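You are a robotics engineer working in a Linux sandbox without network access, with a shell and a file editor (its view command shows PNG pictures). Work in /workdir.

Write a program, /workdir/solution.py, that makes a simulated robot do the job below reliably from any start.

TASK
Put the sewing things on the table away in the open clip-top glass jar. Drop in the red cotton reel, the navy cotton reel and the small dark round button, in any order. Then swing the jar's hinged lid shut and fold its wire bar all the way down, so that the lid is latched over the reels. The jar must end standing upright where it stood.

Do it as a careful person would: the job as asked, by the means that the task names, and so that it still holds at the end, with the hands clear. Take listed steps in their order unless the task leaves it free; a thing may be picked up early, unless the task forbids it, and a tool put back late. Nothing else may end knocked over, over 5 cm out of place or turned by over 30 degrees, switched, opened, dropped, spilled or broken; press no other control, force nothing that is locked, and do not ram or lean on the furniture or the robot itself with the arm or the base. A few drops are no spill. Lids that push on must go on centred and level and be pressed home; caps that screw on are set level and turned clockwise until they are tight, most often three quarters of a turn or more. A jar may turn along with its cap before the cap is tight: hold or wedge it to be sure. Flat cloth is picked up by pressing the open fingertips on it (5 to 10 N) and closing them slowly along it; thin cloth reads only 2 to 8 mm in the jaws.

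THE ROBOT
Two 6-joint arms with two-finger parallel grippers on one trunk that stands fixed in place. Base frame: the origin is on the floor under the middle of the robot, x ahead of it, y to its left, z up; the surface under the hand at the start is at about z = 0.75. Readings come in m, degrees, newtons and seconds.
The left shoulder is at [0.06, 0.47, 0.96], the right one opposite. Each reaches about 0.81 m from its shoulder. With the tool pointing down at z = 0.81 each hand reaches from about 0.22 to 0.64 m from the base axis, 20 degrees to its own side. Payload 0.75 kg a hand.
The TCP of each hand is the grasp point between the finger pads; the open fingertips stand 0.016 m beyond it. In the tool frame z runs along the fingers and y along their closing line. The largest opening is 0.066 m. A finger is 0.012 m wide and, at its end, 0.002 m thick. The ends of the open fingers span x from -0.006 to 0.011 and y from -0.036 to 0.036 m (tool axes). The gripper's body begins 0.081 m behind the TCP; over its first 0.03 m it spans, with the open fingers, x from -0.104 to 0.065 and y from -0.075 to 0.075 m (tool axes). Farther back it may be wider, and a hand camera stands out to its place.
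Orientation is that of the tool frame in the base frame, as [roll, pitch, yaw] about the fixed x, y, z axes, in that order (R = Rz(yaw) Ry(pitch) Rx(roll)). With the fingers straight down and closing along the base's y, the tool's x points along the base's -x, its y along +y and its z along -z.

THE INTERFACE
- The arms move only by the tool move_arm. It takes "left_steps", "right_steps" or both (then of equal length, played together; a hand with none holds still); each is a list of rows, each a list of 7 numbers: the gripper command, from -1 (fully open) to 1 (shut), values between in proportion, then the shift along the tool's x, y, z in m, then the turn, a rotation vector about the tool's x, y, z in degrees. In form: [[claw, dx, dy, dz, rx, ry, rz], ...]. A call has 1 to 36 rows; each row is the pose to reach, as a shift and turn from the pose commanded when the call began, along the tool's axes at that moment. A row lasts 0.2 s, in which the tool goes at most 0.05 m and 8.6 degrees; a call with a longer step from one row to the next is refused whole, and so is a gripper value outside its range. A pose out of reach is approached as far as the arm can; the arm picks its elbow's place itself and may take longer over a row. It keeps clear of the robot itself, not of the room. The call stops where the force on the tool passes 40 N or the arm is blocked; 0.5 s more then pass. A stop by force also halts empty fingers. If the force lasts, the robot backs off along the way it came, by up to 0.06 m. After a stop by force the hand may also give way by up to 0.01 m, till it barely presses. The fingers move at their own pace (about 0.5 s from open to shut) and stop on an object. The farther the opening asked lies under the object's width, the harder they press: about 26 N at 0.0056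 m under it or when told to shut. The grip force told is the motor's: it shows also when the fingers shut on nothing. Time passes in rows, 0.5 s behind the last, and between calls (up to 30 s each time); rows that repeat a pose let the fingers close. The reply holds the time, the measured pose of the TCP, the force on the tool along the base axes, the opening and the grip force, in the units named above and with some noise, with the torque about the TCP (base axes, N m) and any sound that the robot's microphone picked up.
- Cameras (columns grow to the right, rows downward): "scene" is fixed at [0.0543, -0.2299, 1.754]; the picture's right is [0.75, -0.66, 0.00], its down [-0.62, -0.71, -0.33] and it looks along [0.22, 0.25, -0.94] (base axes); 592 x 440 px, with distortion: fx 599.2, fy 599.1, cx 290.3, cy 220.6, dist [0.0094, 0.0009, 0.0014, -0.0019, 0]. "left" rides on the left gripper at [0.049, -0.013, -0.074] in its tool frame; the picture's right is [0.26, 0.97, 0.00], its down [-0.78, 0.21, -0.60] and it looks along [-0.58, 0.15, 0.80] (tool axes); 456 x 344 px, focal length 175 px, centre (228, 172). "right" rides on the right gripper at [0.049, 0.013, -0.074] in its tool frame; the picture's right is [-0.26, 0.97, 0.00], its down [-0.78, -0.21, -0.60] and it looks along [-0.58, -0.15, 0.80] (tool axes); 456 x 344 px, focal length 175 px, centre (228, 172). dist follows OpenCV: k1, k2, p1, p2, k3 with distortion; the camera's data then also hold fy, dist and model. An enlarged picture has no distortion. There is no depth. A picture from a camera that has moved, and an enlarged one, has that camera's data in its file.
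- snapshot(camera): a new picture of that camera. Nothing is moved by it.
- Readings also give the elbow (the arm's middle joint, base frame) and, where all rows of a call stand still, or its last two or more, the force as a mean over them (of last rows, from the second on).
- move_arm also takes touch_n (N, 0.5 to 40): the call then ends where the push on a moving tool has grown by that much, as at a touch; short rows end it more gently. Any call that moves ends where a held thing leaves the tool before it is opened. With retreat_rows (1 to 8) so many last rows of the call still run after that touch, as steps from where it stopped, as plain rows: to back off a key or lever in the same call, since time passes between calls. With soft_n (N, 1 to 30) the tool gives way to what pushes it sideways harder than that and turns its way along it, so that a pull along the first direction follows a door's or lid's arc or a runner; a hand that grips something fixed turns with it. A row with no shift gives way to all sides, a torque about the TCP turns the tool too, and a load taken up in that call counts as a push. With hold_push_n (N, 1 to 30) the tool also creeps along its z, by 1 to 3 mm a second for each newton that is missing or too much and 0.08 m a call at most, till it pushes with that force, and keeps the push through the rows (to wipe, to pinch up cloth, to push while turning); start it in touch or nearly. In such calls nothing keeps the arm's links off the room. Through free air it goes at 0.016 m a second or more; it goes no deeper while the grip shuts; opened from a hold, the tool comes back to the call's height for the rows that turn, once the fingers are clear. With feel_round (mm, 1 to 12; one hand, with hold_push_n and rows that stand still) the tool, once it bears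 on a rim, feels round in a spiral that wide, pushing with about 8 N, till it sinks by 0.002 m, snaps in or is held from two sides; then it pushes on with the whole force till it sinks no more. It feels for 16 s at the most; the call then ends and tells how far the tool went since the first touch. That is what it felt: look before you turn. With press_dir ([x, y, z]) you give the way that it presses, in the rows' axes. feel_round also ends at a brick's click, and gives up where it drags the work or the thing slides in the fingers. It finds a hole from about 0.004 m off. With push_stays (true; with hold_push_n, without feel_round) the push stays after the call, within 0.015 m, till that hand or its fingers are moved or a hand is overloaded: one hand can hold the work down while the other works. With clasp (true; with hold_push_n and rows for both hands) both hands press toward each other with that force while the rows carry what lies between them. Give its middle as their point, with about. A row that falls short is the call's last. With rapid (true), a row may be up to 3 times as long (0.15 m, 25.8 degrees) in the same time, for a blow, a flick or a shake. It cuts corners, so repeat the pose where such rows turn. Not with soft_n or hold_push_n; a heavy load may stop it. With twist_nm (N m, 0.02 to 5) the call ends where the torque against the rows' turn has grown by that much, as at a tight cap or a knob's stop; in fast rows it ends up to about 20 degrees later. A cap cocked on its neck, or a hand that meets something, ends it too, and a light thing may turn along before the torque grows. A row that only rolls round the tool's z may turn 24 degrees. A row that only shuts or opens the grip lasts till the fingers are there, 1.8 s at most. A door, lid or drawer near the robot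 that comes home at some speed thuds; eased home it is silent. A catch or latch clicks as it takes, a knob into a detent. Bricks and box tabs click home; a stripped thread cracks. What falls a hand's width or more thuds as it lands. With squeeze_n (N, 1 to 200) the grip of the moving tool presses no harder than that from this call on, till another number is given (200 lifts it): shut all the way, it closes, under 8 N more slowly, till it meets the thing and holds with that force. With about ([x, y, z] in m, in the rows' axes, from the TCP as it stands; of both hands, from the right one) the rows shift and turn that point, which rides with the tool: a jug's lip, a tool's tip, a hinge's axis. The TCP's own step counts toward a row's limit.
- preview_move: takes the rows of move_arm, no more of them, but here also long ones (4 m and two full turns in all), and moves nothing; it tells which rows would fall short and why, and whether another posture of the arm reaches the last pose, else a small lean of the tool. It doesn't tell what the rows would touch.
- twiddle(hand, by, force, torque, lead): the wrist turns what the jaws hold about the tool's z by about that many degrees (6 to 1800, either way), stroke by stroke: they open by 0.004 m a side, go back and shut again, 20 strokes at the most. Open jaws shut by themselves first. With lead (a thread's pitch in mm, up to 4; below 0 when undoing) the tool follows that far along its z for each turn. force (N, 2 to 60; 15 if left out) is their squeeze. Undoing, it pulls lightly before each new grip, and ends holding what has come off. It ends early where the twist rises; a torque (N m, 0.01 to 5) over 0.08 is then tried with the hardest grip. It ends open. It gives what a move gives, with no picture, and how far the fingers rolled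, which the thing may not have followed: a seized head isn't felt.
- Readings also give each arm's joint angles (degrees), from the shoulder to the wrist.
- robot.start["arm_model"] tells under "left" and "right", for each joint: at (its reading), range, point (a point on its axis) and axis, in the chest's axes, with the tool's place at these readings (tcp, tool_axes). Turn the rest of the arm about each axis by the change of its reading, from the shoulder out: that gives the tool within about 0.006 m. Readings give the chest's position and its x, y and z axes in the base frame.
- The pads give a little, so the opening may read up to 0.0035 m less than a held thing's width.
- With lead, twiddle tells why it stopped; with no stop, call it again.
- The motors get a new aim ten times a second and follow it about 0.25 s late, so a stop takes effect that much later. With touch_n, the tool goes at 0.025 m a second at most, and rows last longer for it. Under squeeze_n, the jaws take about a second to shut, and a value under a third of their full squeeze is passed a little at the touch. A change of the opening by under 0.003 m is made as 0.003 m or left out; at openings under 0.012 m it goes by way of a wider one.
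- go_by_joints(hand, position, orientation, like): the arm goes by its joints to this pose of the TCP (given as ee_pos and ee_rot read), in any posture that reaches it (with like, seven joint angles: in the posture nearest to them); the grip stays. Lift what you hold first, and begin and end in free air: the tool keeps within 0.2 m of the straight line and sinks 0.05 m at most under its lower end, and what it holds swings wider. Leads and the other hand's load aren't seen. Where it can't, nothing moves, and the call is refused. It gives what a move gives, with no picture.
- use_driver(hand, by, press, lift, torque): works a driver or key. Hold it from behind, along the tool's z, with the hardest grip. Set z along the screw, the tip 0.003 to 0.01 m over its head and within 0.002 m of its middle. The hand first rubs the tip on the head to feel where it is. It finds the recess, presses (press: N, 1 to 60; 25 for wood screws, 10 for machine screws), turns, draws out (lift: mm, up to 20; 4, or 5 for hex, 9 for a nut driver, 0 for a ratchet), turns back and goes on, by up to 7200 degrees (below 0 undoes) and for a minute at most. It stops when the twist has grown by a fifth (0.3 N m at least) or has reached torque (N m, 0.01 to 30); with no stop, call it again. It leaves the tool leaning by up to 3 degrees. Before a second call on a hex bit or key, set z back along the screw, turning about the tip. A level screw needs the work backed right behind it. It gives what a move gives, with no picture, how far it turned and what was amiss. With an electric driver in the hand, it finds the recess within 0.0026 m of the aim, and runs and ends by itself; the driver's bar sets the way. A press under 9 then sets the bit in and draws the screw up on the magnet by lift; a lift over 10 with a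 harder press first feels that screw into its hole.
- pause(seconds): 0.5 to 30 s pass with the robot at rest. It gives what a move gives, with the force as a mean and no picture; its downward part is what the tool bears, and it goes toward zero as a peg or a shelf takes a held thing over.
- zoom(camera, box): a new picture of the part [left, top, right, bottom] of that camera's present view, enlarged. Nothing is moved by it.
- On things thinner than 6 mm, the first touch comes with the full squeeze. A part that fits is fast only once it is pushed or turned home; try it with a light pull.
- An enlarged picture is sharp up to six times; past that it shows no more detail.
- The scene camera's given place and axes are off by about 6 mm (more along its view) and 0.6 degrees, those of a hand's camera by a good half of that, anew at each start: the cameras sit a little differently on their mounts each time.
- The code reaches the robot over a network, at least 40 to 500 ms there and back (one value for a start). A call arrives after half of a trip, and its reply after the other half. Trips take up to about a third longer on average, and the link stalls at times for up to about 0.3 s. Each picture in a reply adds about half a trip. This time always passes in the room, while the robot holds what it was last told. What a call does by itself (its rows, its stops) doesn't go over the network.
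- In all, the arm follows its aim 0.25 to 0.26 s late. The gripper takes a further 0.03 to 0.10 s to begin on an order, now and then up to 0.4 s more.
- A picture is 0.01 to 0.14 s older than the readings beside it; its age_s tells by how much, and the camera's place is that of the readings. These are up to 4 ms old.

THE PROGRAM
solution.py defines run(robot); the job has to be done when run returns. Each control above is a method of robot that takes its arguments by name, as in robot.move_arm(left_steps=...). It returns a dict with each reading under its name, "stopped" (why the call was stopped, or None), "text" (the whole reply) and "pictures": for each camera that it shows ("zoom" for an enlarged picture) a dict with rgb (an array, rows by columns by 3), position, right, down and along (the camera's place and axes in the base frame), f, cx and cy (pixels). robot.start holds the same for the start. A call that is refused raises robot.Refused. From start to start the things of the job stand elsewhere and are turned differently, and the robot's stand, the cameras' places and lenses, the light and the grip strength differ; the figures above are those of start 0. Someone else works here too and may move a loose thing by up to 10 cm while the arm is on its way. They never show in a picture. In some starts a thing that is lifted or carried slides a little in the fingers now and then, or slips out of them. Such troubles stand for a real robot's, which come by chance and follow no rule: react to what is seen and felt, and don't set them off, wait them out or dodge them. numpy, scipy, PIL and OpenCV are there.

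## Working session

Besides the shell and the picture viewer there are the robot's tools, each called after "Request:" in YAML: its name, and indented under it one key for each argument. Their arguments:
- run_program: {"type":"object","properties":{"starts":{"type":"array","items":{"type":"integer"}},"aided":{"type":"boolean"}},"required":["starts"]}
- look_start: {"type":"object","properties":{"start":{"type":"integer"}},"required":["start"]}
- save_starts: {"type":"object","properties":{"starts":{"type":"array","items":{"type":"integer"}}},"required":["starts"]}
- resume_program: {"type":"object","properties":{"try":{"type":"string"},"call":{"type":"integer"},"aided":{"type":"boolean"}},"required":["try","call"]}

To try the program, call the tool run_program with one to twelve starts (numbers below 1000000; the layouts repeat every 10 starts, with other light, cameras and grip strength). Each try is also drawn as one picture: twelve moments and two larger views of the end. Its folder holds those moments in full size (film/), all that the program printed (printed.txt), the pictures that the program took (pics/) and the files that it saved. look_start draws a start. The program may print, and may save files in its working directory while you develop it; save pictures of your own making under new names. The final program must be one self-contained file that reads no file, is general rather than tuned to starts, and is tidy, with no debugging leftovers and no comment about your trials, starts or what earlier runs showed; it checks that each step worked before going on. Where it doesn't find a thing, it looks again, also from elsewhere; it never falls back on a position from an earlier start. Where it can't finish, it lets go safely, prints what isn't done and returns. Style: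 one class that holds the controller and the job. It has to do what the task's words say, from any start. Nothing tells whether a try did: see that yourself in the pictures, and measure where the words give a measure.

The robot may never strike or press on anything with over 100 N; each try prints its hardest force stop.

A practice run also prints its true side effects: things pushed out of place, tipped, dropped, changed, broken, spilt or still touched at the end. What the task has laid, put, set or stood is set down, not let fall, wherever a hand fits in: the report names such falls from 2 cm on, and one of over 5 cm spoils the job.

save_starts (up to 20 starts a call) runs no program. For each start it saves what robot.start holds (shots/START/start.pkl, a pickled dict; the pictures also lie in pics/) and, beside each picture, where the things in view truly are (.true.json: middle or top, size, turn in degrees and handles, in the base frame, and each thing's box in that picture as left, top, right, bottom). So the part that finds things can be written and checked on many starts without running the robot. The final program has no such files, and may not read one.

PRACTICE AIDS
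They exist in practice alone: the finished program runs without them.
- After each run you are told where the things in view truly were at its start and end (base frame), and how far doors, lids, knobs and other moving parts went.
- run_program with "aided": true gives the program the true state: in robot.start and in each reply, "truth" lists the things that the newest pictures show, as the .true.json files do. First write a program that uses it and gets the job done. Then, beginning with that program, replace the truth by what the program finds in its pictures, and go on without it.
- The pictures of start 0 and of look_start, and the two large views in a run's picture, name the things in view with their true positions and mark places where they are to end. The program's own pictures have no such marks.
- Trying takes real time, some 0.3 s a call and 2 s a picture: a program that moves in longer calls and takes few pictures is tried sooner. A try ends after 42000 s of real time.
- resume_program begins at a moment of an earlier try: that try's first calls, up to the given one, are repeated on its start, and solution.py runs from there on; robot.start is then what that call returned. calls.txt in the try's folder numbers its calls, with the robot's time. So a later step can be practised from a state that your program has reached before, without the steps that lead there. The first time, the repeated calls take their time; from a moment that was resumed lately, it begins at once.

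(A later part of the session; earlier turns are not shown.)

```bash
cd /workdir && wc -l src/*.py && cat dev/build.sh dev/rbuild.sh dev/summ.sh
```

```text
   69 src/a_head.py
   93 src/b2_things.py
   93 src/b3_hand.py
   58 src/b4_fixtures.py
  201 src/b_vision.py
   97 src/c2_solids.py
   88 src/c_arm.py
  309 src/d_job.py
  332 src/e_job.py
 1340 total
#!/bin/sh
cd /workdir; cat src/a_head.py src/b_vision.py src/b2_things.py src/b3_hand.py src/c_arm.py src/c2_solids.py src/b4_fixtures.py src/d_job.py src/e_job.py "$@" > solution.py
#!/bin/sh
# build for resume_program (robot.start has no scene picture there)
cd /workdir; dev/build.sh "$@"; sed -i 's/make_view(robot.start\["pictures"\]\["scene"\])/make_view(robot.snapshot(camera="scene")["pictures"]["scene"])/' solution.py
#!/bin/sh
# short digest of traced runs
for d in "$@"; do echo "== $d: $(tail -1 $d/log.txt | cut -c1-230)"; grep -E '!!!!!|FAILED|STOPPED|tilt [2-9]|tilt [0-9][0-9]' $d/log.txt | sed -e 's/err .* F/F/' | cut -c1-200 | head -${N:-12}; done
```

```bash
cd /workdir && cat src/a_head.py src/b_vision.py
```

```text
from functools import cache
from itertools import product
from types import SimpleNamespace

import cv2
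import numpy as np
from scipy.ndimage import map_coordinates, maximum_filter
from scipy.optimize import least_squares, minimize
from scipy.spatial.transform import Rotation

X, Y, Z = np.eye(3)
TABLE = 0.75
AREA = np.array([[0.12, -0.50], [0.86, 0.50]])      # corners of the mapped part of the table

# The things. The jar's frame has x from its axis toward the wire bar, and z as the base's.
REEL_RADIUS, REEL_HEIGHT = 0.014, 0.034
BUTTON_RADIUS, BUTTON_HEIGHT = 0.012, 0.005
JAR_RADIUS, MOUTH_RADIUS, RIM = 0.050, 0.040, TABLE + 0.140
RING_RADIUS, RING_LEVEL = 0.0463, TABLE + 0.131
LID_RADIUS, LID_THICKNESS, LID_OPEN = 0.0486, 0.016, 115.0
LID_PIVOT = np.array([-0.050, 0.0, RIM])
BAR_LENGTH, BAR_OPEN = 0.033, 110.0
BAR_PIVOT = np.array([0.0525, 0.0, TABLE + 0.130])


# ---------------------------------------------------------------- geometry

def changed(record, **fields):
    return SimpleNamespace(**{**vars(record), **fields})


def unit(v):
    return np.asarray(v, float) / np.linalg.norm(v, axis=-1, keepdims=True)


def turn(axis, degrees):
    spins = np.multiply.outer(np.radians(degrees), axis)
    return Rotation.from_rotvec(spins.reshape(-1, 3)).as_matrix().reshape(*spins.shape, 3)


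def heading(v):
    return np.degrees(np.arctan2(v[1], v[0]))


def circle(n, start=0.0):
    a = np.radians(start) + np.arange(n) * 2 * np.pi / n
    return np.c_[np.cos(a), np.sin(a), np.zeros(n)]


def lattice(*axes):
    return np.stack(np.meshgrid(*axes, indexing="ij"), -1).reshape(-1, len(axes))


def from_jar(jar, points):
    """Points of the jar's frame in the base frame; a jar is (x, y, rise, heading of its bar)."""
    jar = np.asarray(jar, float)
    return np.asarray(points) @ np.swapaxes(turn(Z, jar[..., 3]), -1, -2) + (jar[:, None, :3] if jar.ndim > 1 else jar[:3])


def on_lid(points, angle):
    """Points given from the hinge of the shut lid, with the lid opened by that angle."""
    return LID_PIVOT + np.asarray(points) @ turn(Y, -angle).T


def on_bar(points, angle):
    """Points given from the pivot of the bar, x along it, with the bar raised by that angle."""
    return BAR_PIVOT + np.asarray(points) @ turn(Y, 90 - angle).T


# ---------------------------------------------------------------- pictures

def make_view(picture):
    rgb = np.ascontiguousarray(picture["rgb"])
    axes = Rotation.from_matrix(np.c_[picture["right"], picture["down"], picture["along"]]).as_matrix()
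    return SimpleNamespace(rgb=rgb, seen=np.ones(rgb.shape[:2], bool), p=np.array(picture["position"], float),
                           R=axes, f=float(picture["f"]), c=np.array([picture["cx"], picture["cy"]]) - 0.5)


def project(view, points):
    d = (np.asarray(points) - view.p) @ view.R
    return view.c + view.f * d[..., :2] / np.maximum(d[..., 2:], 1e-3)


def on_level(view, pixels, z):
    rays = (np.asarray(pixels, float) - view.c) / view.f @ view.R[:, :2].T + view.R[:, 2]
    return view.p + rays * (z - view.p[2]) / rays[..., 2:]


def read(image, pixels):
    return map_coordinates(image, [pixels[..., 1], pixels[..., 0]], order=1)


def levelled(views, area=AREA, step=0.001, slant=3.0):
    """Pictures from one place, joined and redrawn as if the camera looked straight down."""
    xs, ys = (np.arange(lo, hi, step) for lo, hi in zip(*area))
    ground = lattice(xs, ys, [TABLE]).reshape(len(xs), len(ys), 3)
    eye = views[0].p
    rgb, seen = np.zeros(ground.shape, np.uint8), np.zeros(ground.shape[:2], bool)
    steep = np.linalg.norm(ground - eye, axis=2) < slant * (eye[2] - TABLE)
    for view in views:
        uv = project(view, ground).astype(np.float32)
        new = steep & ~seen & (cv2.remap(view.seen.astype(np.float32), uv, None, cv2.INTER_LINEAR) > 0.99)
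        rgb[new] = cv2.remap(view.rgb, uv, None, cv2.INTER_LINEAR)[new]
        seen |= new
    return SimpleNamespace(rgb=rgb, seen=seen, p=eye, R=np.c_[Y, X, -Z], f=(eye[2] - TABLE) / step,
                           c=(eye[1::-1] - area[0][::-1]) / step)


def lab(rgb):
    return cv2.cvtColor(rgb, cv2.COLOR_RGB2LAB).astype(np.float32)


def edge_field(view, blur, floor=5.0):
    """At each pixel the doubled angle of the colour gradient, as a vector of length 0 to 1."""
    smooth = cv2.GaussianBlur(lab(view.rgb), (0, 0), 0.8)
    gx, gy = cv2.Sobel(smooth, -1, 1, 0) / 8, cv2.Sobel(smooth, -1, 0, 1) / 8
    tensor = np.dstack([(gx * gx - gy * gy).sum(2), (2 * gx * gy).sum(2), (gx * gx + gy * gy).sum(2)])
    tensor *= cv2.erode(view.seen.astype(np.uint8), np.ones((7, 7)))[..., None]
    return cv2.GaussianBlur(tensor[..., :2] / (tensor[..., 2:] + floor ** 2), (0, 0), blur)


def edge_support(view, field, starts, ends):
    """How well the picture's edges follow each short stretch of a model."""
    a, b = project(view, starts), project(view, ends)
    along, middle = unit(b - a + 1e-9), (a + b) / 2
    return (read(field[..., 0], middle) * (along[..., 1] ** 2 - along[..., 0] ** 2)
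            - read(field[..., 1], middle) * 2 * along[..., 0] * along[..., 1])


def round_edges(field, radius):
    """For every pixel of a levelled view, how well a circle round it follows the edges."""
    n = int(radius) + 2
    dx, dy = np.meshgrid(*[np.arange(-n, n + 1, dtype=np.float32)] * 2)
    r = np.hypot(dx, dy) + 1e-6
    band = np.clip(1 - abs(r - radius), 0, 1).astype(np.float32)
    band /= band.sum() * r * r
    return cv2.filter2D(field[..., 0], -1, band * (dx * dx - dy * dy)) + cv2.filter2D(field[..., 1], -1, band * 2 * dx * dy)


def disc_mean(image, radius):
    disc = cv2.getStructuringElement(cv2.MORPH_ELLIPSE, (2 * int(radius) + 1,) * 2).astype(np.float32)
    return cv2.filter2D(image.astype(np.float32), -1, disc / disc.sum())


def peaks(score, spacing, count, least):
    rows, columns = np.nonzero((score == maximum_filter(score, int(spacing))) & (score > least))
    order = np.argsort(-score[rows, columns])[:count]
    return np.c_[columns, rows][order]


def climb(score, guess, steps):
    """The nearest maximum of a function, and its value."""
    guess, steps = np.asarray(guess, float), np.asarray(steps, float)
    simplex = np.r_[np.zeros((1, len(guess))), np.eye(len(guess))]
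    best = minimize(lambda x: -score(guess + x * steps), simplex[0], method="Nelder-Mead",
                    options=dict(initial_simplex=simplex, xatol=0.03, fatol=1e-4))
    return guess + best.x * steps, -best.fun


def stretches(corners, pieces):
    """A line through these corners, cut up: the starts and the ends of its pieces."""
    corners = np.asarray(corners, float)
    at = np.arange((len(corners) - 1) * pieces + 1) / pieces
    points = np.stack([np.interp(at, np.arange(len(corners)), c) for c in corners.T], -1)
    return np.array([points[:-1], points[1:]])


def closed(corners):
    return np.r_[corners, corners[:1]]


def tint(rgb, green, blue, spread):
    """How near each pixel's shares of green and blue, against red, are to these: 0 to 1."""
    f = rgb.astype(np.float32) + 1
    return np.exp(-0.5 * (((f[..., 1] / f[..., 0] - green) / spread[0]) ** 2 + ((f[..., 2] / f[..., 0] - blue) / spread[1]) ** 2))


def roughness(rgb, size):
    values = lab(rgb)
    mean = cv2.blur(values, (size, size))
    return np.sqrt(np.maximum(cv2.blur(values * values, (size, size)) - mean * mean, 0).sum(2))


# ---------------------------------------------------------------- finding the jar

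def bar_outline(angle):
    return stretches(on_bar([[0, -0.011, 0], [BAR_LENGTH, -0.009, 0], [BAR_LENGTH, 0.009, 0], [0, 0.011, 0]], angle), 10)


def lid_outline(angle):
    """The lid's seal and, once it leans over the jar, its top with the wire across."""
    parts = [stretches(on_lid(closed(LID_RADIUS * circle(20)) + [JAR_RADIUS, 0, 0.001], angle), 3)]
    if angle < 80:
        parts.append(stretches(on_lid(closed(RING_RADIUS * circle(20)) + [JAR_RADIUS, 0, 0.009], angle), 3))
        parts.append(stretches(on_lid([[0, 0, LID_THICKNESS], [2 * JAR_RADIUS, 0, LID_THICKNESS]], angle), 40))
    return np.concatenate(parts, 1)


def jar_outline(lid, bar):
    """The edges that show from above: the lid's, a raised bar's, and the neck ring where the lid leaves it bare."""
    ring = stretches(closed(RING_RADIUS * circle(14, 90)) + RING_LEVEL * Z, 5)
    return np.concatenate([lid_outline(lid)] + [bar_outline(bar)] * (bar > 0) + [ring] * (lid > 25), 1)


def jar_support(view, field, jars, outline):
    return edge_support(view, field, from_jar(jars, outline[0]), from_jar(jars, outline[1])).mean(-1)


def find_jar(top, lid, bar):
    """Search a levelled view for the jar, by its round top first: its likeliest place, or None."""
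    field = edge_field(top, 1.0)
    level = RING_LEVEL if lid > 60 else RIM + 0.012
    rings = round_edges(field, 0.99 * RING_RADIUS * top.f / (top.p[2] - level))
    seal = tint(top.rgb, 0.40, 0.15, (0.10, 0.12)) * (roughness(top.rgb, 7) < 7) * (lid > 60)
    outline = jar_outline(lid, bar)
    face = on_lid(np.vstack([r * circle(12) for r in (0.012, 0.024, 0.036)]) + JAR_RADIUS * X, lid)

    def score(jars):
        return jar_support(top, field, jars, outline) + 0.3 * read(seal, project(top, from_jar(jars, face))).mean(-1)

    found = []
    for pixel in peaks(rings, 9, 12, 0.03):
        x, y, _ = on_level(top, pixel, level)
        jars = lattice([x], [y], [0.0], np.arange(0, 360, 2))
        found.append(climb(score, jars[score(jars).argmax()], [0.001, 0.001, 0.005, 1.5]))
    return max(found, key=lambda f: f[1], default=[None])[0]


def fit_jar(view, fields, guess, outline, rise):
    """The jar's place near a guess that agrees best with a close view, and the agreement; rise is its likely error in height."""
    near = guess + lattice(*[np.arange(-0.012, 0.0121, 0.002)] * 2, [0.0], np.arange(-9, 10, 3))
    jar = near[jar_support(view, fields[0], near, outline).argmax()] * [1, 1, rise > 0, 1]
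    for field, step in zip(fields, (0.0015, 0.0006)):
        jar, support = climb(lambda j: jar_support(view, field, j, outline) - 0.002 * (j[2] / (rise + 1e-9)) ** 2,
                             jar, [step, step, step * (rise > 0), 1.0])
    return jar, support


def fit_jar_state(view, guess, lid, bar, rise):
    """The jar's place and the angles of its lid and bar, which were last known as given; None if it isn't there."""
    scale = view.f / np.linalg.norm(from_jar(guess, RIM * Z) - view.p)
    fields = [edge_field(view, max(0.7, blur * scale), 8.0) for blur in (0.0015, 0.0006)]

    def scan(jar, outline, angles, expected):
        supports = [jar_support(view, fields[1], jar, outline(angle)) for angle in angles]
        best = np.argmax(supports + 0.05 * (abs(angles - expected) < 3))
        return float(angles[best]), supports[best]

    lids = np.linspace(0, LID_OPEN, 47)
    jar, support = fit_jar(view, fields, guess, jar_outline(lid, bar), rise)
    for angle in {scan(start, lid_outline, lids, lid)[0] for start in (guess, jar)} - {lid}:
        other = fit_jar(view, fields, guess, jar_outline(angle, bar), rise)
        if other[1] > support + 0.03:
            (jar, support), lid = other, angle
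    raised, clearness = scan(jar, bar_outline, np.linspace(55, BAR_OPEN, 12), bar)
    if support < 0.3:
        return None
    return jar, lid * (lid > 3), raised if clearness > (0.15 if bar > 0 else 0.35) else 0.0


def floor_changed(jar, before, after):
    """Do two scene views show something new on the jar's floor?"""
    floor = from_jar(jar, (TABLE + 0.015) * Z)
    a, b = (cv2.GaussianBlur(close_up(view, floor, 0.06).rgb.astype(np.float32) + 10, (0, 0), 1.5) for view in (before, after))
    ratio = np.log(b / a)
    change = abs(ratio - np.median(ratio, (0, 1))).max(2)
    rows, columns = np.indices(change.shape) - 60
    return ((change > 0.2) & (np.hypot(rows, columns) < 45)).sum() > 60
```

```bash
cd /workdir && cat src/b2_things.py src/b3_hand.py src/c_arm.py
```

```text
# ---------------------------------------------------------------- finding the sewing things

def wooden(rgb):
    """The bare ends of a reel."""
    pale = np.clip((rgb[..., 0] - 200.0) / 55, 0, 1)
    return tint(rgb, 0.78 + 0.06 * pale, 0.50 + 0.08 * pale, (0.10, 0.11)) * np.clip((rgb[..., 0] - 50.0) / 40, 0, 1)


def dark_brown(rgb):
    return tint(rgb, 0.74, 0.52, (0.16, 0.20)) * np.clip((170.0 - rgb[..., 0]) / 40, 0, 1)


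def red_or_navy(rgb):
    shades = np.maximum(tint(rgb, 0.40, 0.34, (0.12, 0.10)), tint(rgb, 1.12, 1.38, (0.16, 0.25)))
    return shades * np.clip((190.0 - rgb[..., 0] - rgb[..., 1] / 2) / 30 + 1, 0, 1)


# Radius, height, colour of the top, and whether that is paler (1) or darker (-1) than the cloth.
KINDS = {"reel": (REEL_RADIUS, REEL_HEIGHT, wooden, 1), "button": (BUTTON_RADIUS, BUTTON_HEIGHT, dark_brown, -1)}


def make_thing(kind, place, score, axis=Z):
    """A reel or the button, with the place of its middle."""
    radius, height = KINDS[kind][:2]
    return SimpleNamespace(kind=kind, place=np.array(place), score=float(score), axis=axis, radius=radius, height=height)


def find_discs(top, kind):
    """Things of this kind that stand in a levelled view, by the size, colour and brightness of their round tops."""
    radius, height, colour, paler = KINDS[kind]
    r = 0.97 * radius * top.f / (top.p[2] - TABLE - height)
    rim = round_edges(edge_field(top, 0.08 * r), r)
    bright = top.rgb.max(2)
    around = (9 * disc_mean(bright, 1.8 * r) - 4 * disc_mean(bright, 1.2 * r)) / 5
    contrast = np.clip(0.5 + paler * (disc_mean(bright, 0.75 * r) / np.maximum(around, 1) - 0.83) / 0.25, 0, 1)
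    score = np.maximum(rim, 0) * disc_mean(colour(top.rgb) * top.seen, 0.75 * r) * contrast
    return [make_thing(kind, on_level(top, at, TABLE + height) - height / 2 * Z, score[at[1], at[0]])
            for at in peaks(score, 2 * r, 8, 0.1)]


def find_lying_reels(top):
    """Reels on their sides in a levelled view, by the thread between their wooden ends."""
    level = TABLE + REEL_RADIUS
    scale = top.f / (top.p[2] - level)
    field, thread, wood = edge_field(top, 0.001 * scale), red_or_navy(top.rgb) * top.seen, wooden(top.rgb) * top.seen

    def score(reels):
        middle = reels[..., None, :] * [1, 1, 0] + level * Z
        axis = turn(Z, reels[..., None, 2]) @ X
        side = unit(np.cross(axis, top.p - middle))

        def surface(radius, along, around):
            along, around = lattice(along, np.radians(around)).T[..., None]
            return middle + along * axis + radius * (np.sin(around) * side + np.cos(around) * np.cross(side, axis))

        def share(image, points):
            return read(image, project(top, points)).mean(-1)

        arcs = np.arange(-75, 60, 25)
        ends = [share(wood, surface(REEL_RADIUS, [along], [-50, -25, 0, 25, 50])) for along in (-0.015, 0.015)]
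        edges = edge_support(top, field, *(surface(REEL_RADIUS, [-0.017, -0.013, 0.013, 0.017], arcs + step) for step in (0, 25)))
        waist = share(thread, surface(0.0123, [-0.008, 0, 0.008], [-50, -25, 0, 25, 50]))
        return 1.5 * waist * np.sqrt(ends[0] * ends[1] * np.maximum(edges.mean(-1), 0))

    found = []
    likely = disc_mean(thread, 0.009 * scale) * np.sqrt(np.maximum(disc_mean(wood, 0.022 * scale), 0))
    for pixel in peaks(likely, 0.02 * scale, 20, 0.1):
        x, y, _ = on_level(top, pixel, level)
        reels = [x, y, 0] + lattice(*[np.arange(-0.009, 0.0091, 0.0015)] * 2, np.arange(0, 180, 10))
        (x, y, yaw), best = climb(score, reels[score(reels).argmax()], [0.001, 0.001, 4])
        found.append(make_thing("reel", [x, y, level], best, turn(Z, yaw) @ X))
    return found


def find_things(top, least=0.3):
    """The reels and buttons in a levelled view, the likeliest first."""
    found = find_discs(top, "reel") + find_lying_reels(top) + find_discs(top, "button")
    return sorted((thing for thing in found if thing.score > least), key=lambda thing: -thing.score)


def spot(view, thing):
    """The thing as a close view shows it near its place, or None."""
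    return next((seen for seen in find_things(close_up(view, thing.place, 0.06), 0.2)
                 if seen.kind == thing.kind and np.linalg.norm(seen.place - thing.place) < 0.035), None)


def close_up(view, place, half):
    """A levelled view of what lies within so far of a place, at a millimetre a pixel there."""
    middle = on_level(view, project(view, place), TABLE)[:2]
    size = (view.p[2] - TABLE) / (view.p[2] - place[2])
    return levelled([view], np.array([middle - half * size, middle + half * size]), 0.001 * size)


# ---------------------------------------------------------------- finding the hand

def without_fingers(shot, gap):
    """Leave out of a view in the tool's frame what the fingers cover."""
    points = finger_points(gap)
    seen = np.ones(shot.seen.shape, np.uint8)
    for side in (1, -1):
        finger = points[(side * points[:, 1] >= 0) & (points[:, 2] > -0.06)]
        cv2.fillConvexPoly(seen, cv2.convexHull(np.round(project(shot, finger)).astype(np.int32)), 0)
    return changed(shot, seen=seen > 0)


def without_robot(view):
    """Leave out what is dark and grey, as the robot is."""
    brightest, darkest = view.rgb.max(2), view.rgb.min(2)
    robot = ((brightest < 120) & (brightest - darkest < 10 + 0.15 * brightest)).astype(np.uint8)
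    robot = cv2.dilate(cv2.morphologyEx(robot, cv2.MORPH_OPEN, np.ones((7, 7))), np.ones((5, 5)))
    return changed(view, seen=view.seen & (robot == 0))


def cloth_matches(cloth, view, scale, half, reach):
    """Patches of the cloth's pattern found in both: their places on the table, and in the view."""
    top = levelled([view], slant=2.6)
    usable = cv2.erode((top.seen & cloth.seen)[::scale, ::scale].astype(np.uint8), np.ones((2 * half + 1,) * 2), borderValue=0)
    mine, known = (cv2.resize(lab(v.rgb) * np.float32([0.5, 1, 1]), None, fx=1 / scale, fy=1 / scale,
                              interpolation=cv2.INTER_AREA) for v in (top, cloth))
    stride = max(half // 2 + 1, int(np.sqrt(usable.sum() / 450)))
    pairs = []
    for i, j in stride * np.argwhere(usable[::stride, ::stride]):
        patch = mine[i - half:i + half + 1, j - half:j + half + 1]
        if patch.std((0, 1)).sum() < 5:
            continue
        i0, j0 = max(0, i - half - reach), max(0, j - half - reach)
        fit = cv2.matchTemplate(known[i0:i + half + reach + 1, j0:j + half + reach + 1], patch, cv2.TM_CCOEFF_NORMED)
        m, n = np.unravel_index(fit.argmax(), fit.shape)
        if fit[m, n] < 0.7 or not (0 < m < fit.shape[0] - 1 and 0 < n < fit.shape[1] - 1):
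            continue
        w = fit[m - 1:m + 2, n - 1:n + 2]
        slope = np.array([w[1, 2] - w[1, 0], w[2, 1] - w[0, 1]]) / 2
        cross = (w[2, 2] + w[0, 0] - w[0, 2] - w[2, 0]) / 4
        bend = np.array([[w[1, 2] + w[1, 0] - 2 * w[1, 1], cross], [cross, w[2, 1] + w[0, 1] - 2 * w[1, 1]]])
        sharp, flat = np.linalg.eigvalsh(bend)
        if flat < 0.12 * sharp:
            pairs.append([np.array([j0 + half + n, i0 + half + m]) - np.clip(np.linalg.solve(bend, slope), -1, 1), (j, i)])
    pixels = np.reshape(pairs, (-1, 2, 2)) * scale + (scale - 1) / 2
    return on_level(cloth, pixels[:, 0], TABLE), project(view, on_level(top, pixels[:, 1], TABLE))


def locate(cloth, view):
    """The view with its camera put where the cloth's pattern shows it to be; None if it shows too little."""
    bare = without_robot(view)
    height = view.p[2] - TABLE
    half = int(np.clip(40 * height, 6, 11))

    def moved(x):
        return changed(bare, p=view.p + x[:3], R=Rotation.from_rotvec(x[3:]).as_matrix() @ view.R)

    x = np.zeros(6)
    for scale, size, reach, tolerance in ((3, half, int(8 + 50 * height), 0.008), (2, half, 7, 0.003), (1, half + 6, 4, 0.0012)):
        places, pixels = cloth_matches(cloth, moved(x), scale, size, reach)
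        if len(places) < 8:
            return None

        def miss(x):
            return (on_level(moved(x), pixels, TABLE) - places)[:, :2] / tolerance

        for slack in (4, 1):
            x = least_squares(lambda x: np.r_[miss(x).ravel() / slack, x[:3] / 0.05, x[3:] / 0.3], x,
                              loss="cauchy", f_scale=0.5, x_scale=[0.01] * 3 + [0.05] * 3).x
    agree = np.linalg.norm(miss(x), axis=1) < 1
    if agree.sum() < 15 or agree.mean() < 0.5 or np.linalg.svd(places[agree] - places[agree].mean(0))[1][1] < 0.06:
        return None
    return changed(moved(x), seen=view.seen)


def mount_error(views):
    """How far the hand camera sits from its given place, from the open fingers' outline.

    The views' cameras are given in the tool's frame. Returns the shift and how well the outline fits.
    """
    bright = np.max([np.clip((2.0 * v.rgb.max(2) - v.rgb.min(2) - 40) / 130, 0, 1) for v in views], 0)
    finger = np.array([[0.0128, 0.0565, -0.02], [0.0078, 0.033, 0.016], [-0.0022, 0.033, 0.016], [-0.0152, 0.0366, -0.02]])
    starts, ends = np.concatenate([stretches(finger, 12), stretches((finger * [1, -1, 1])[::-1], 12)], 1)
    outward = unit(project(views[0], ends) - project(views[0], starts))[:, ::-1] * [-1, 1]

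    def contrast(shift, width):
        pixels = project(views[0], (starts + ends) / 2 - shift[..., None, :])
        return (read(bright, pixels + width * outward) - read(bright, pixels - width * outward)).mean(-1)

    shifts = lattice(*[np.arange(-0.012, 0.0121, 0.0015)] * 3)
    return climb(lambda shift: contrast(shift, 1.5), shifts[contrast(shifts, 3).argmax()], [0.001] * 3)


# ---------------------------------------------------------------- the arms

HANDS = ("left", "right")
SIDE = {"left": 1, "right": -1}
OTHER = {"left": "right", "right": "left"}
UPPER_ARM, ELBOW_CRANK, FOREARM, WRIST_TO_TCP = 0.3058, 11.22, 0.300, 0.200
JOINT_LOW = np.array([-170, -95, 10, -165, 15, -168])
JOINT_HIGH = np.array([170, 66, 165, 165, 121, 168])
TIP = np.array([0.0028, 0.0, 0.016])                # between the fingertips, in the tool's frame
EYE = np.array([0.049, 0.0, -0.074])                # about where the hand camera is
WIDEST = 0.066

# In degrees: how far each joint trails its command by friction, and how far by its load.
FRICTION = np.array([0.15, 1.08, 0.38, 0.18, 0.20, 0.18])
SAG = np.array([0.0, -0.75, 0.1, 0.0, -0.58, 0.0])
# The likely errors of the joint readings (degrees) and of an arm's place (metres): at first, and their change between looks.
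ERROR_AT_FIRST = np.array([1.5, 1.0, 1.0, 3.5, 3.0, 3.0, 0.007, 0.007, 0.004])
ERROR_DRIFT = np.array([0.08, 0.15, 0.15, 0.4, 0.4, 0.4, 0.0008, 0.0008, 0.0008])


def shoulder(hand):
    return np.array([0.06, 0.47 * SIDE[hand], 0.96])


def pointing(yaw, lean=0.0, toward=0.0):
    """The tool's axes: fingers down with the camera looking along yaw, then leaning toward a heading."""
    yaw, lean, toward = np.broadcast_arrays(yaw, lean, np.radians(toward))
    axis = np.stack([np.sin(toward), -np.cos(toward), 0 * toward], -1)
    return Rotation.from_rotvec(axis * np.radians(lean)[..., None]).as_matrix() @ turn(Z, yaw) @ np.diag([-1.0, 1, -1])


def rest_pose(hand):
    return np.array([0.30, 0.45 * SIDE[hand], 1.10]), pointing(-45 * SIDE[hand])


def overview_poses(hand):
    """High above everything, with free views of the table from near to far."""
    yaw = -30 * SIDE[hand]
    return [(np.array([x, 0.20 * SIDE[hand], 1.13]), pointing(yaw, lean, yaw)) for x, lean in ((0.44, 0), (0.47, 14), (0.50, 28))]


def posture(hand, p, R):
    """For poses of the TCP: joint angles, elbows, wrists, and the reach in metres left to spare."""
    wrist = p - WRIST_TO_TCP * R[..., 2]
    d = wrist - shoulder(hand)
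    span = np.linalg.norm(d, axis=-1)
    swing, rise = np.arctan2(d[..., 1], d[..., 0]), np.arcsin(d[..., 2] / span)
    upper = rise + np.arccos(np.clip((UPPER_ARM ** 2 + span ** 2 - FOREARM ** 2) / (2 * UPPER_ARM * span), -1, 1))
    fore = rise - np.arccos(np.clip((FOREARM ** 2 + span ** 2 - UPPER_ARM ** 2) / (2 * FOREARM * span), -1, 1))
    frame = turn(Z, np.degrees(swing)) @ turn(Y, -np.degrees(fore))
    m = np.swapaxes(frame, -1, -2) @ R @ turn(Y, -90)
    joints = np.degrees(np.stack([swing, np.pi / 2 - upper, upper - fore, np.arctan2(m[..., 1, 0], -m[..., 2, 0]),
                                  np.arccos(np.clip(m[..., 0, 0], -1, 1)), np.arctan2(m[..., 0, 1], m[..., 0, 2])], -1))
    return joints + [0, -ELBOW_CRANK, ELBOW_CRANK, 0, 0, 0], wrist - FOREARM * frame[..., 0], wrist, UPPER_ARM + FOREARM - span


def tool_pose(hand, joints):
    """The poses of the TCP at these joint angles."""
    swing, lift, elbow, roll, bend, spin = np.moveaxis(joints, -1, 0)
    frame = turn(Z, swing) @ turn(Y, lift + elbow - 90)
    R = frame @ turn(X, roll) @ turn(Y, bend) @ turn(X, spin) @ turn(Y, 90)
    upper = (turn(Z, swing) @ turn(Y, lift + ELBOW_CRANK))[..., 2]
    return shoulder(hand) + UPPER_ARM * upper + FOREARM * frame[..., 0] + WRIST_TO_TCP * R[..., 2], R


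def between(a, b, share):
    """The pose at that share of the way from a to b."""
    spin = Rotation.from_matrix(a[1].T @ b[1]).as_rotvec()
    return a[0] + share * (b[0] - a[0]), a[1] @ Rotation.from_rotvec(share * spin).as_matrix()


def angle_between(R, Q):
    return np.degrees(Rotation.from_matrix(np.swapaxes(R, -1, -2) @ Q).magnitude())


def spaced(way, step, degrees):
    """Poses along a way, without its first, at most a step and so many degrees apart."""
    poses = []
    for a, b in zip(way, way[1:]):
        n = max(1, int(np.ceil(max(np.linalg.norm(b[0] - a[0]) / step, angle_between(a[1], b[1]) / degrees))))
        poses += [between(a, b, k / n) for k in range(1, n + 1)]
    return poses


def claw_for(gap):
    return float(np.clip(1 - 2 * gap / WIDEST, -1, 1))
```

```bash
cd /workdir && cat src/c2_solids.py src/b4_fixtures.py
```

```text
# ---------------------------------------------------------------- solids

def box(low, high, origin=np.zeros(3), axes=np.eye(3)):
    low, high = np.array(low, float), np.array(high, float)
    return SimpleNamespace(centre=origin + axes @ (low + high) / 2, axes=axes, half=(high - low) / 2, wall=None)


def cylinder(foot, top, radius, bore=0.0):
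    foot, top = np.array(foot, float), np.array(top, float)
    axes = Rotation.align_vectors([top - foot], [Z])[0].as_matrix()
    wall = (radius + bore) / 2 if bore else 0.0
    return SimpleNamespace(centre=(foot + top) / 2, axes=axes, half=np.array([radius - wall, np.linalg.norm(top - foot) / 2]), wall=wall)


def distance(solids, points):
    """From each point to the nearest of the solids; below zero inside one."""
    flat = np.asarray(points, np.float32).reshape(-1, 3)
    nearest = np.full(len(flat), 1.0, np.float32)
    for solid in solids:
        q = solid.axes.T.astype(np.float32) @ (flat - solid.centre.astype(np.float32)).T
        if solid.wall is not None:
            q = np.array([np.hypot(q[0], q[1]) - np.float32(solid.wall), q[2]])
        out = abs(q) - solid.half[:, None].astype(np.float32)
        nearest = np.minimum(nearest, np.sqrt((np.maximum(out, 0) ** 2).sum(0)) + np.minimum(out.max(0), 0))
    return nearest.reshape(np.shape(points)[:-1])


def sight_room(solids, eye, places):
    """How far from the solids the line of sight to each place passes."""
    lines = places[..., None, :] + unit(eye - places)[..., None, :] * np.arange(0, 0.24, 0.012)[:, None]
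    return distance(solids, lines).min(-1)


PLINTH = box([-0.4, -0.8, 0.0], [0.182, 0.8, 0.838])
TABLE_TOP = box([-1, -2, 0.0], [2, 2, TABLE])

# The gripper behind its fingers, in the tool's frame: rail, motor, camera housing with its bracket, hand camera, wrist.
GRIPPER_BODY = [([-0.024, -0.076, -0.110], [0.028, 0.076, -0.077]), ([-0.040, -0.030, -0.145], [0.022, 0.030, -0.086]),
                ([-0.112, -0.023, -0.140], [-0.058, 0.023, -0.094]), ([-0.060, -0.015, -0.138], [-0.040, 0.015, -0.112]),
                ([0.028, -0.024, -0.094], [0.066, 0.024, -0.070]), ([-0.040, -0.036, -0.220], [0.024, 0.036, -0.145])]
# Sections of a finger, from its tip back: z, least and most x, least and most y beyond half the opening.
FINGER = np.array([[0.016, -0.0022, 0.0078, 0.0, 0.002], [-0.020, -0.016, 0.017, 0.003, 0.017], [-0.040, -0.023, 0.024, 0.005, 0.026],
                   [-0.055, -0.026, 0.031, 0.006, 0.028], [-0.076, -0.020, 0.022, 0.006, 0.028]])


def body_points():
    points = []
    for low, high in GRIPPER_BODY:
        grid = lattice(*(np.linspace(a, b, 2 + int((b - a) / 0.022)) for a, b in zip(low, high)))
        points.append(grid[(np.isclose(grid, low) | np.isclose(grid, high)).any(1)])
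    return np.vstack(points)


def finger_points(gap):
    points = []
    for z in np.arange(0.016, -0.07, -0.006):
        x0, x1, y0, y1 = (np.interp(-z, -FINGER[:, 0], column) for column in FINGER.T[1:])
        ys = gap / 2 + np.array([y0, y1])
        points.append(lattice([x0, (x0 + x1) / 2, x1], np.r_[ys, -ys], [z]))
    return np.vstack(points)


BODY_POINTS = body_points()


def placed(points, p, R):
    """Points of the tool's frame in the base frame, for each of the poses."""
    return p[..., None, :] + points @ np.swapaxes(R, -1, -2)


def thing_solid(thing):
    return cylinder(thing.place - thing.axis * thing.height / 2, thing.place + thing.axis * thing.height / 2, thing.radius)


def grasp_place(thing, R):
    """Where the TCP is when the fingertips reach a little past a thing's middle, or down to the table."""
    tip = thing.place + 0.007 * R[..., 2]
    lowest = tip[..., 2] - 0.005 * abs(R[..., 2, 0])
    return tip - R @ TIP + np.multiply.outer(np.maximum(TABLE - lowest, 0), Z)


def opening_for(thing):
    return 2 * thing.radius + 0.02


def jar_solids(jar, lid, bar):
    """The jar with its lid and bar at these angles; None leaves that part out."""
    solids = [cylinder(*from_jar(jar, [TABLE * Z, RIM * Z]), JAR_RADIUS, MOUTH_RADIUS)]
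    if lid is not None:
        solids.append(cylinder(*from_jar(jar, on_lid([[JAR_RADIUS, 0, 0], [JAR_RADIUS, 0, LID_THICKNESS]], lid)), JAR_RADIUS))
        solids.append(cylinder(*from_jar(jar, on_lid([[0, 0, 0.008], [0.104, 0, 0.008]], lid)), 0.008))
    if bar is not None:
        solids.append(box([0, -0.012, -0.002], [BAR_LENGTH + 0.002, 0.012, 0.002],
                          from_jar(jar, BAR_PIVOT), turn(Z, jar[3]) @ turn(Y, 90 - bar)))
    return solids


# ---------------------------------------------------------------- finding what else stands on the table

def at_level(views, z):
    """The views levelled so that what lies at that height falls on the same pixels in all."""
    tops = [close_up(view, np.array([0.55, 0.0, z]), 0.43) for view in views]
    return [changed(top, rgb=top.rgb[:850, :850], seen=top.seen[:850, :850]) for top in tops]


def best_round(tops, radius, z, colour):
    """The middle of the circle of that radius, height and colour on which the views agree best, or None."""
    score = sum(np.maximum(round_edges(edge_field(top, 2.5), 1000 * radius), 0) * disc_mean(colour(top.rgb) * top.seen, 900 * radius)
                for top in tops)
    return next((on_level(tops[0], pixel, z) for pixel in peaks(score, 9, 1, 0.4)), None)


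def find_mill(views):
    """The coffee mill's solids, by the brass bowl on its square box. Its drawer's knob is opposite the crank."""
    tops = at_level(views, TABLE + 0.153)
    bowl = best_round(tops, 0.054, TABLE + 0.153, lambda rgb: tint(rgb, 0.77, 0.29, (0.09, 0.09)) * (roughness(rgb, 5) > 2))
    if bowl is None:
        return []
    foot = bowl * [1, 1, 0]
    square = stretches(closed(0.070 * np.sqrt(2) * circle(4, 45)) + (TABLE + 0.096) * Z, 20)
    turns = lattice(*foot[:, None], np.arange(0, 90, 1.5))
    yaw = turns[sum(jar_support(top, edge_field(top, 2.0), turns, square) for top in tops).argmax(), 3]
    spokes = circle(72)
    arm = foot + (TABLE + 0.175) * Z + spokes[:, None] * np.linspace(0.01, 0.06, 15)[:, None]
    steel = (read(tint(top.rgb, 0.98, 0.92, (0.08, 0.12)), project(top, arm)).mean(1) ** 2 for top in tops)
    crank = spokes[sum(steel).argmax()]
    drawer = min(circle(4, yaw), key=crank.dot)
    return [box([-0.076, -0.076, TABLE], [0.076, 0.076, TABLE + 0.098], foot, turn(Z, yaw)),
            cylinder(foot + TABLE * Z, foot + (TABLE + 0.155) * Z, 0.056),
            cylinder(*(foot + (TABLE + 0.175) * Z + np.outer([0, 0.075], crank)), 0.016),
            cylinder(*(foot + 0.075 * crank + np.outer([TABLE + 0.17, TABLE + 0.218], Z)), 0.018),
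            cylinder(*(foot + (TABLE + 0.042) * Z + np.outer([0.07, 0.102], drawer)), 0.016)]


def find_dish(views):
    """The wooden dish of walnuts, as a solid."""
    rim = best_round(at_level(views, TABLE + 0.036), 0.074, TABLE + 0.036, lambda rgb: tint(rgb, 0.69, 0.41, (0.07, 0.07)))
    return [] if rim is None else [cylinder([rim[0], rim[1], TABLE], rim + 0.003 * Z, 0.077)]


def find_green_things(views):
    """The sponge and its like, as low boxes."""
    tops = at_level(views, TABLE + 0.032)
    votes = sum(top.seen * np.where(top.rgb[..., 1] > 1.15 * top.rgb[..., 0] + 3, 3, -2) for top in tops)
    green = cv2.morphologyEx((votes > 0).astype(np.uint8), cv2.MORPH_OPEN, np.ones((9, 9)))
    solids = []
    for contour in cv2.findContours(green, cv2.RETR_EXTERNAL, cv2.CHAIN_APPROX_SIMPLE)[0]:
        corners = on_level(tops[0], cv2.boxPoints(cv2.minAreaRect(contour)), TABLE + 0.032)
        length, width = np.linalg.norm(corners[[1, 3]] - corners[0], axis=1) / 2 + 0.004
        if min(length, width) > 0.015:
            axes = turn(Z, heading(corners[1] - corners[0]))
            solids.append(box([-length, -width, -0.032], [length, width, 0.002], corners.mean(0), axes))
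    return solids
```

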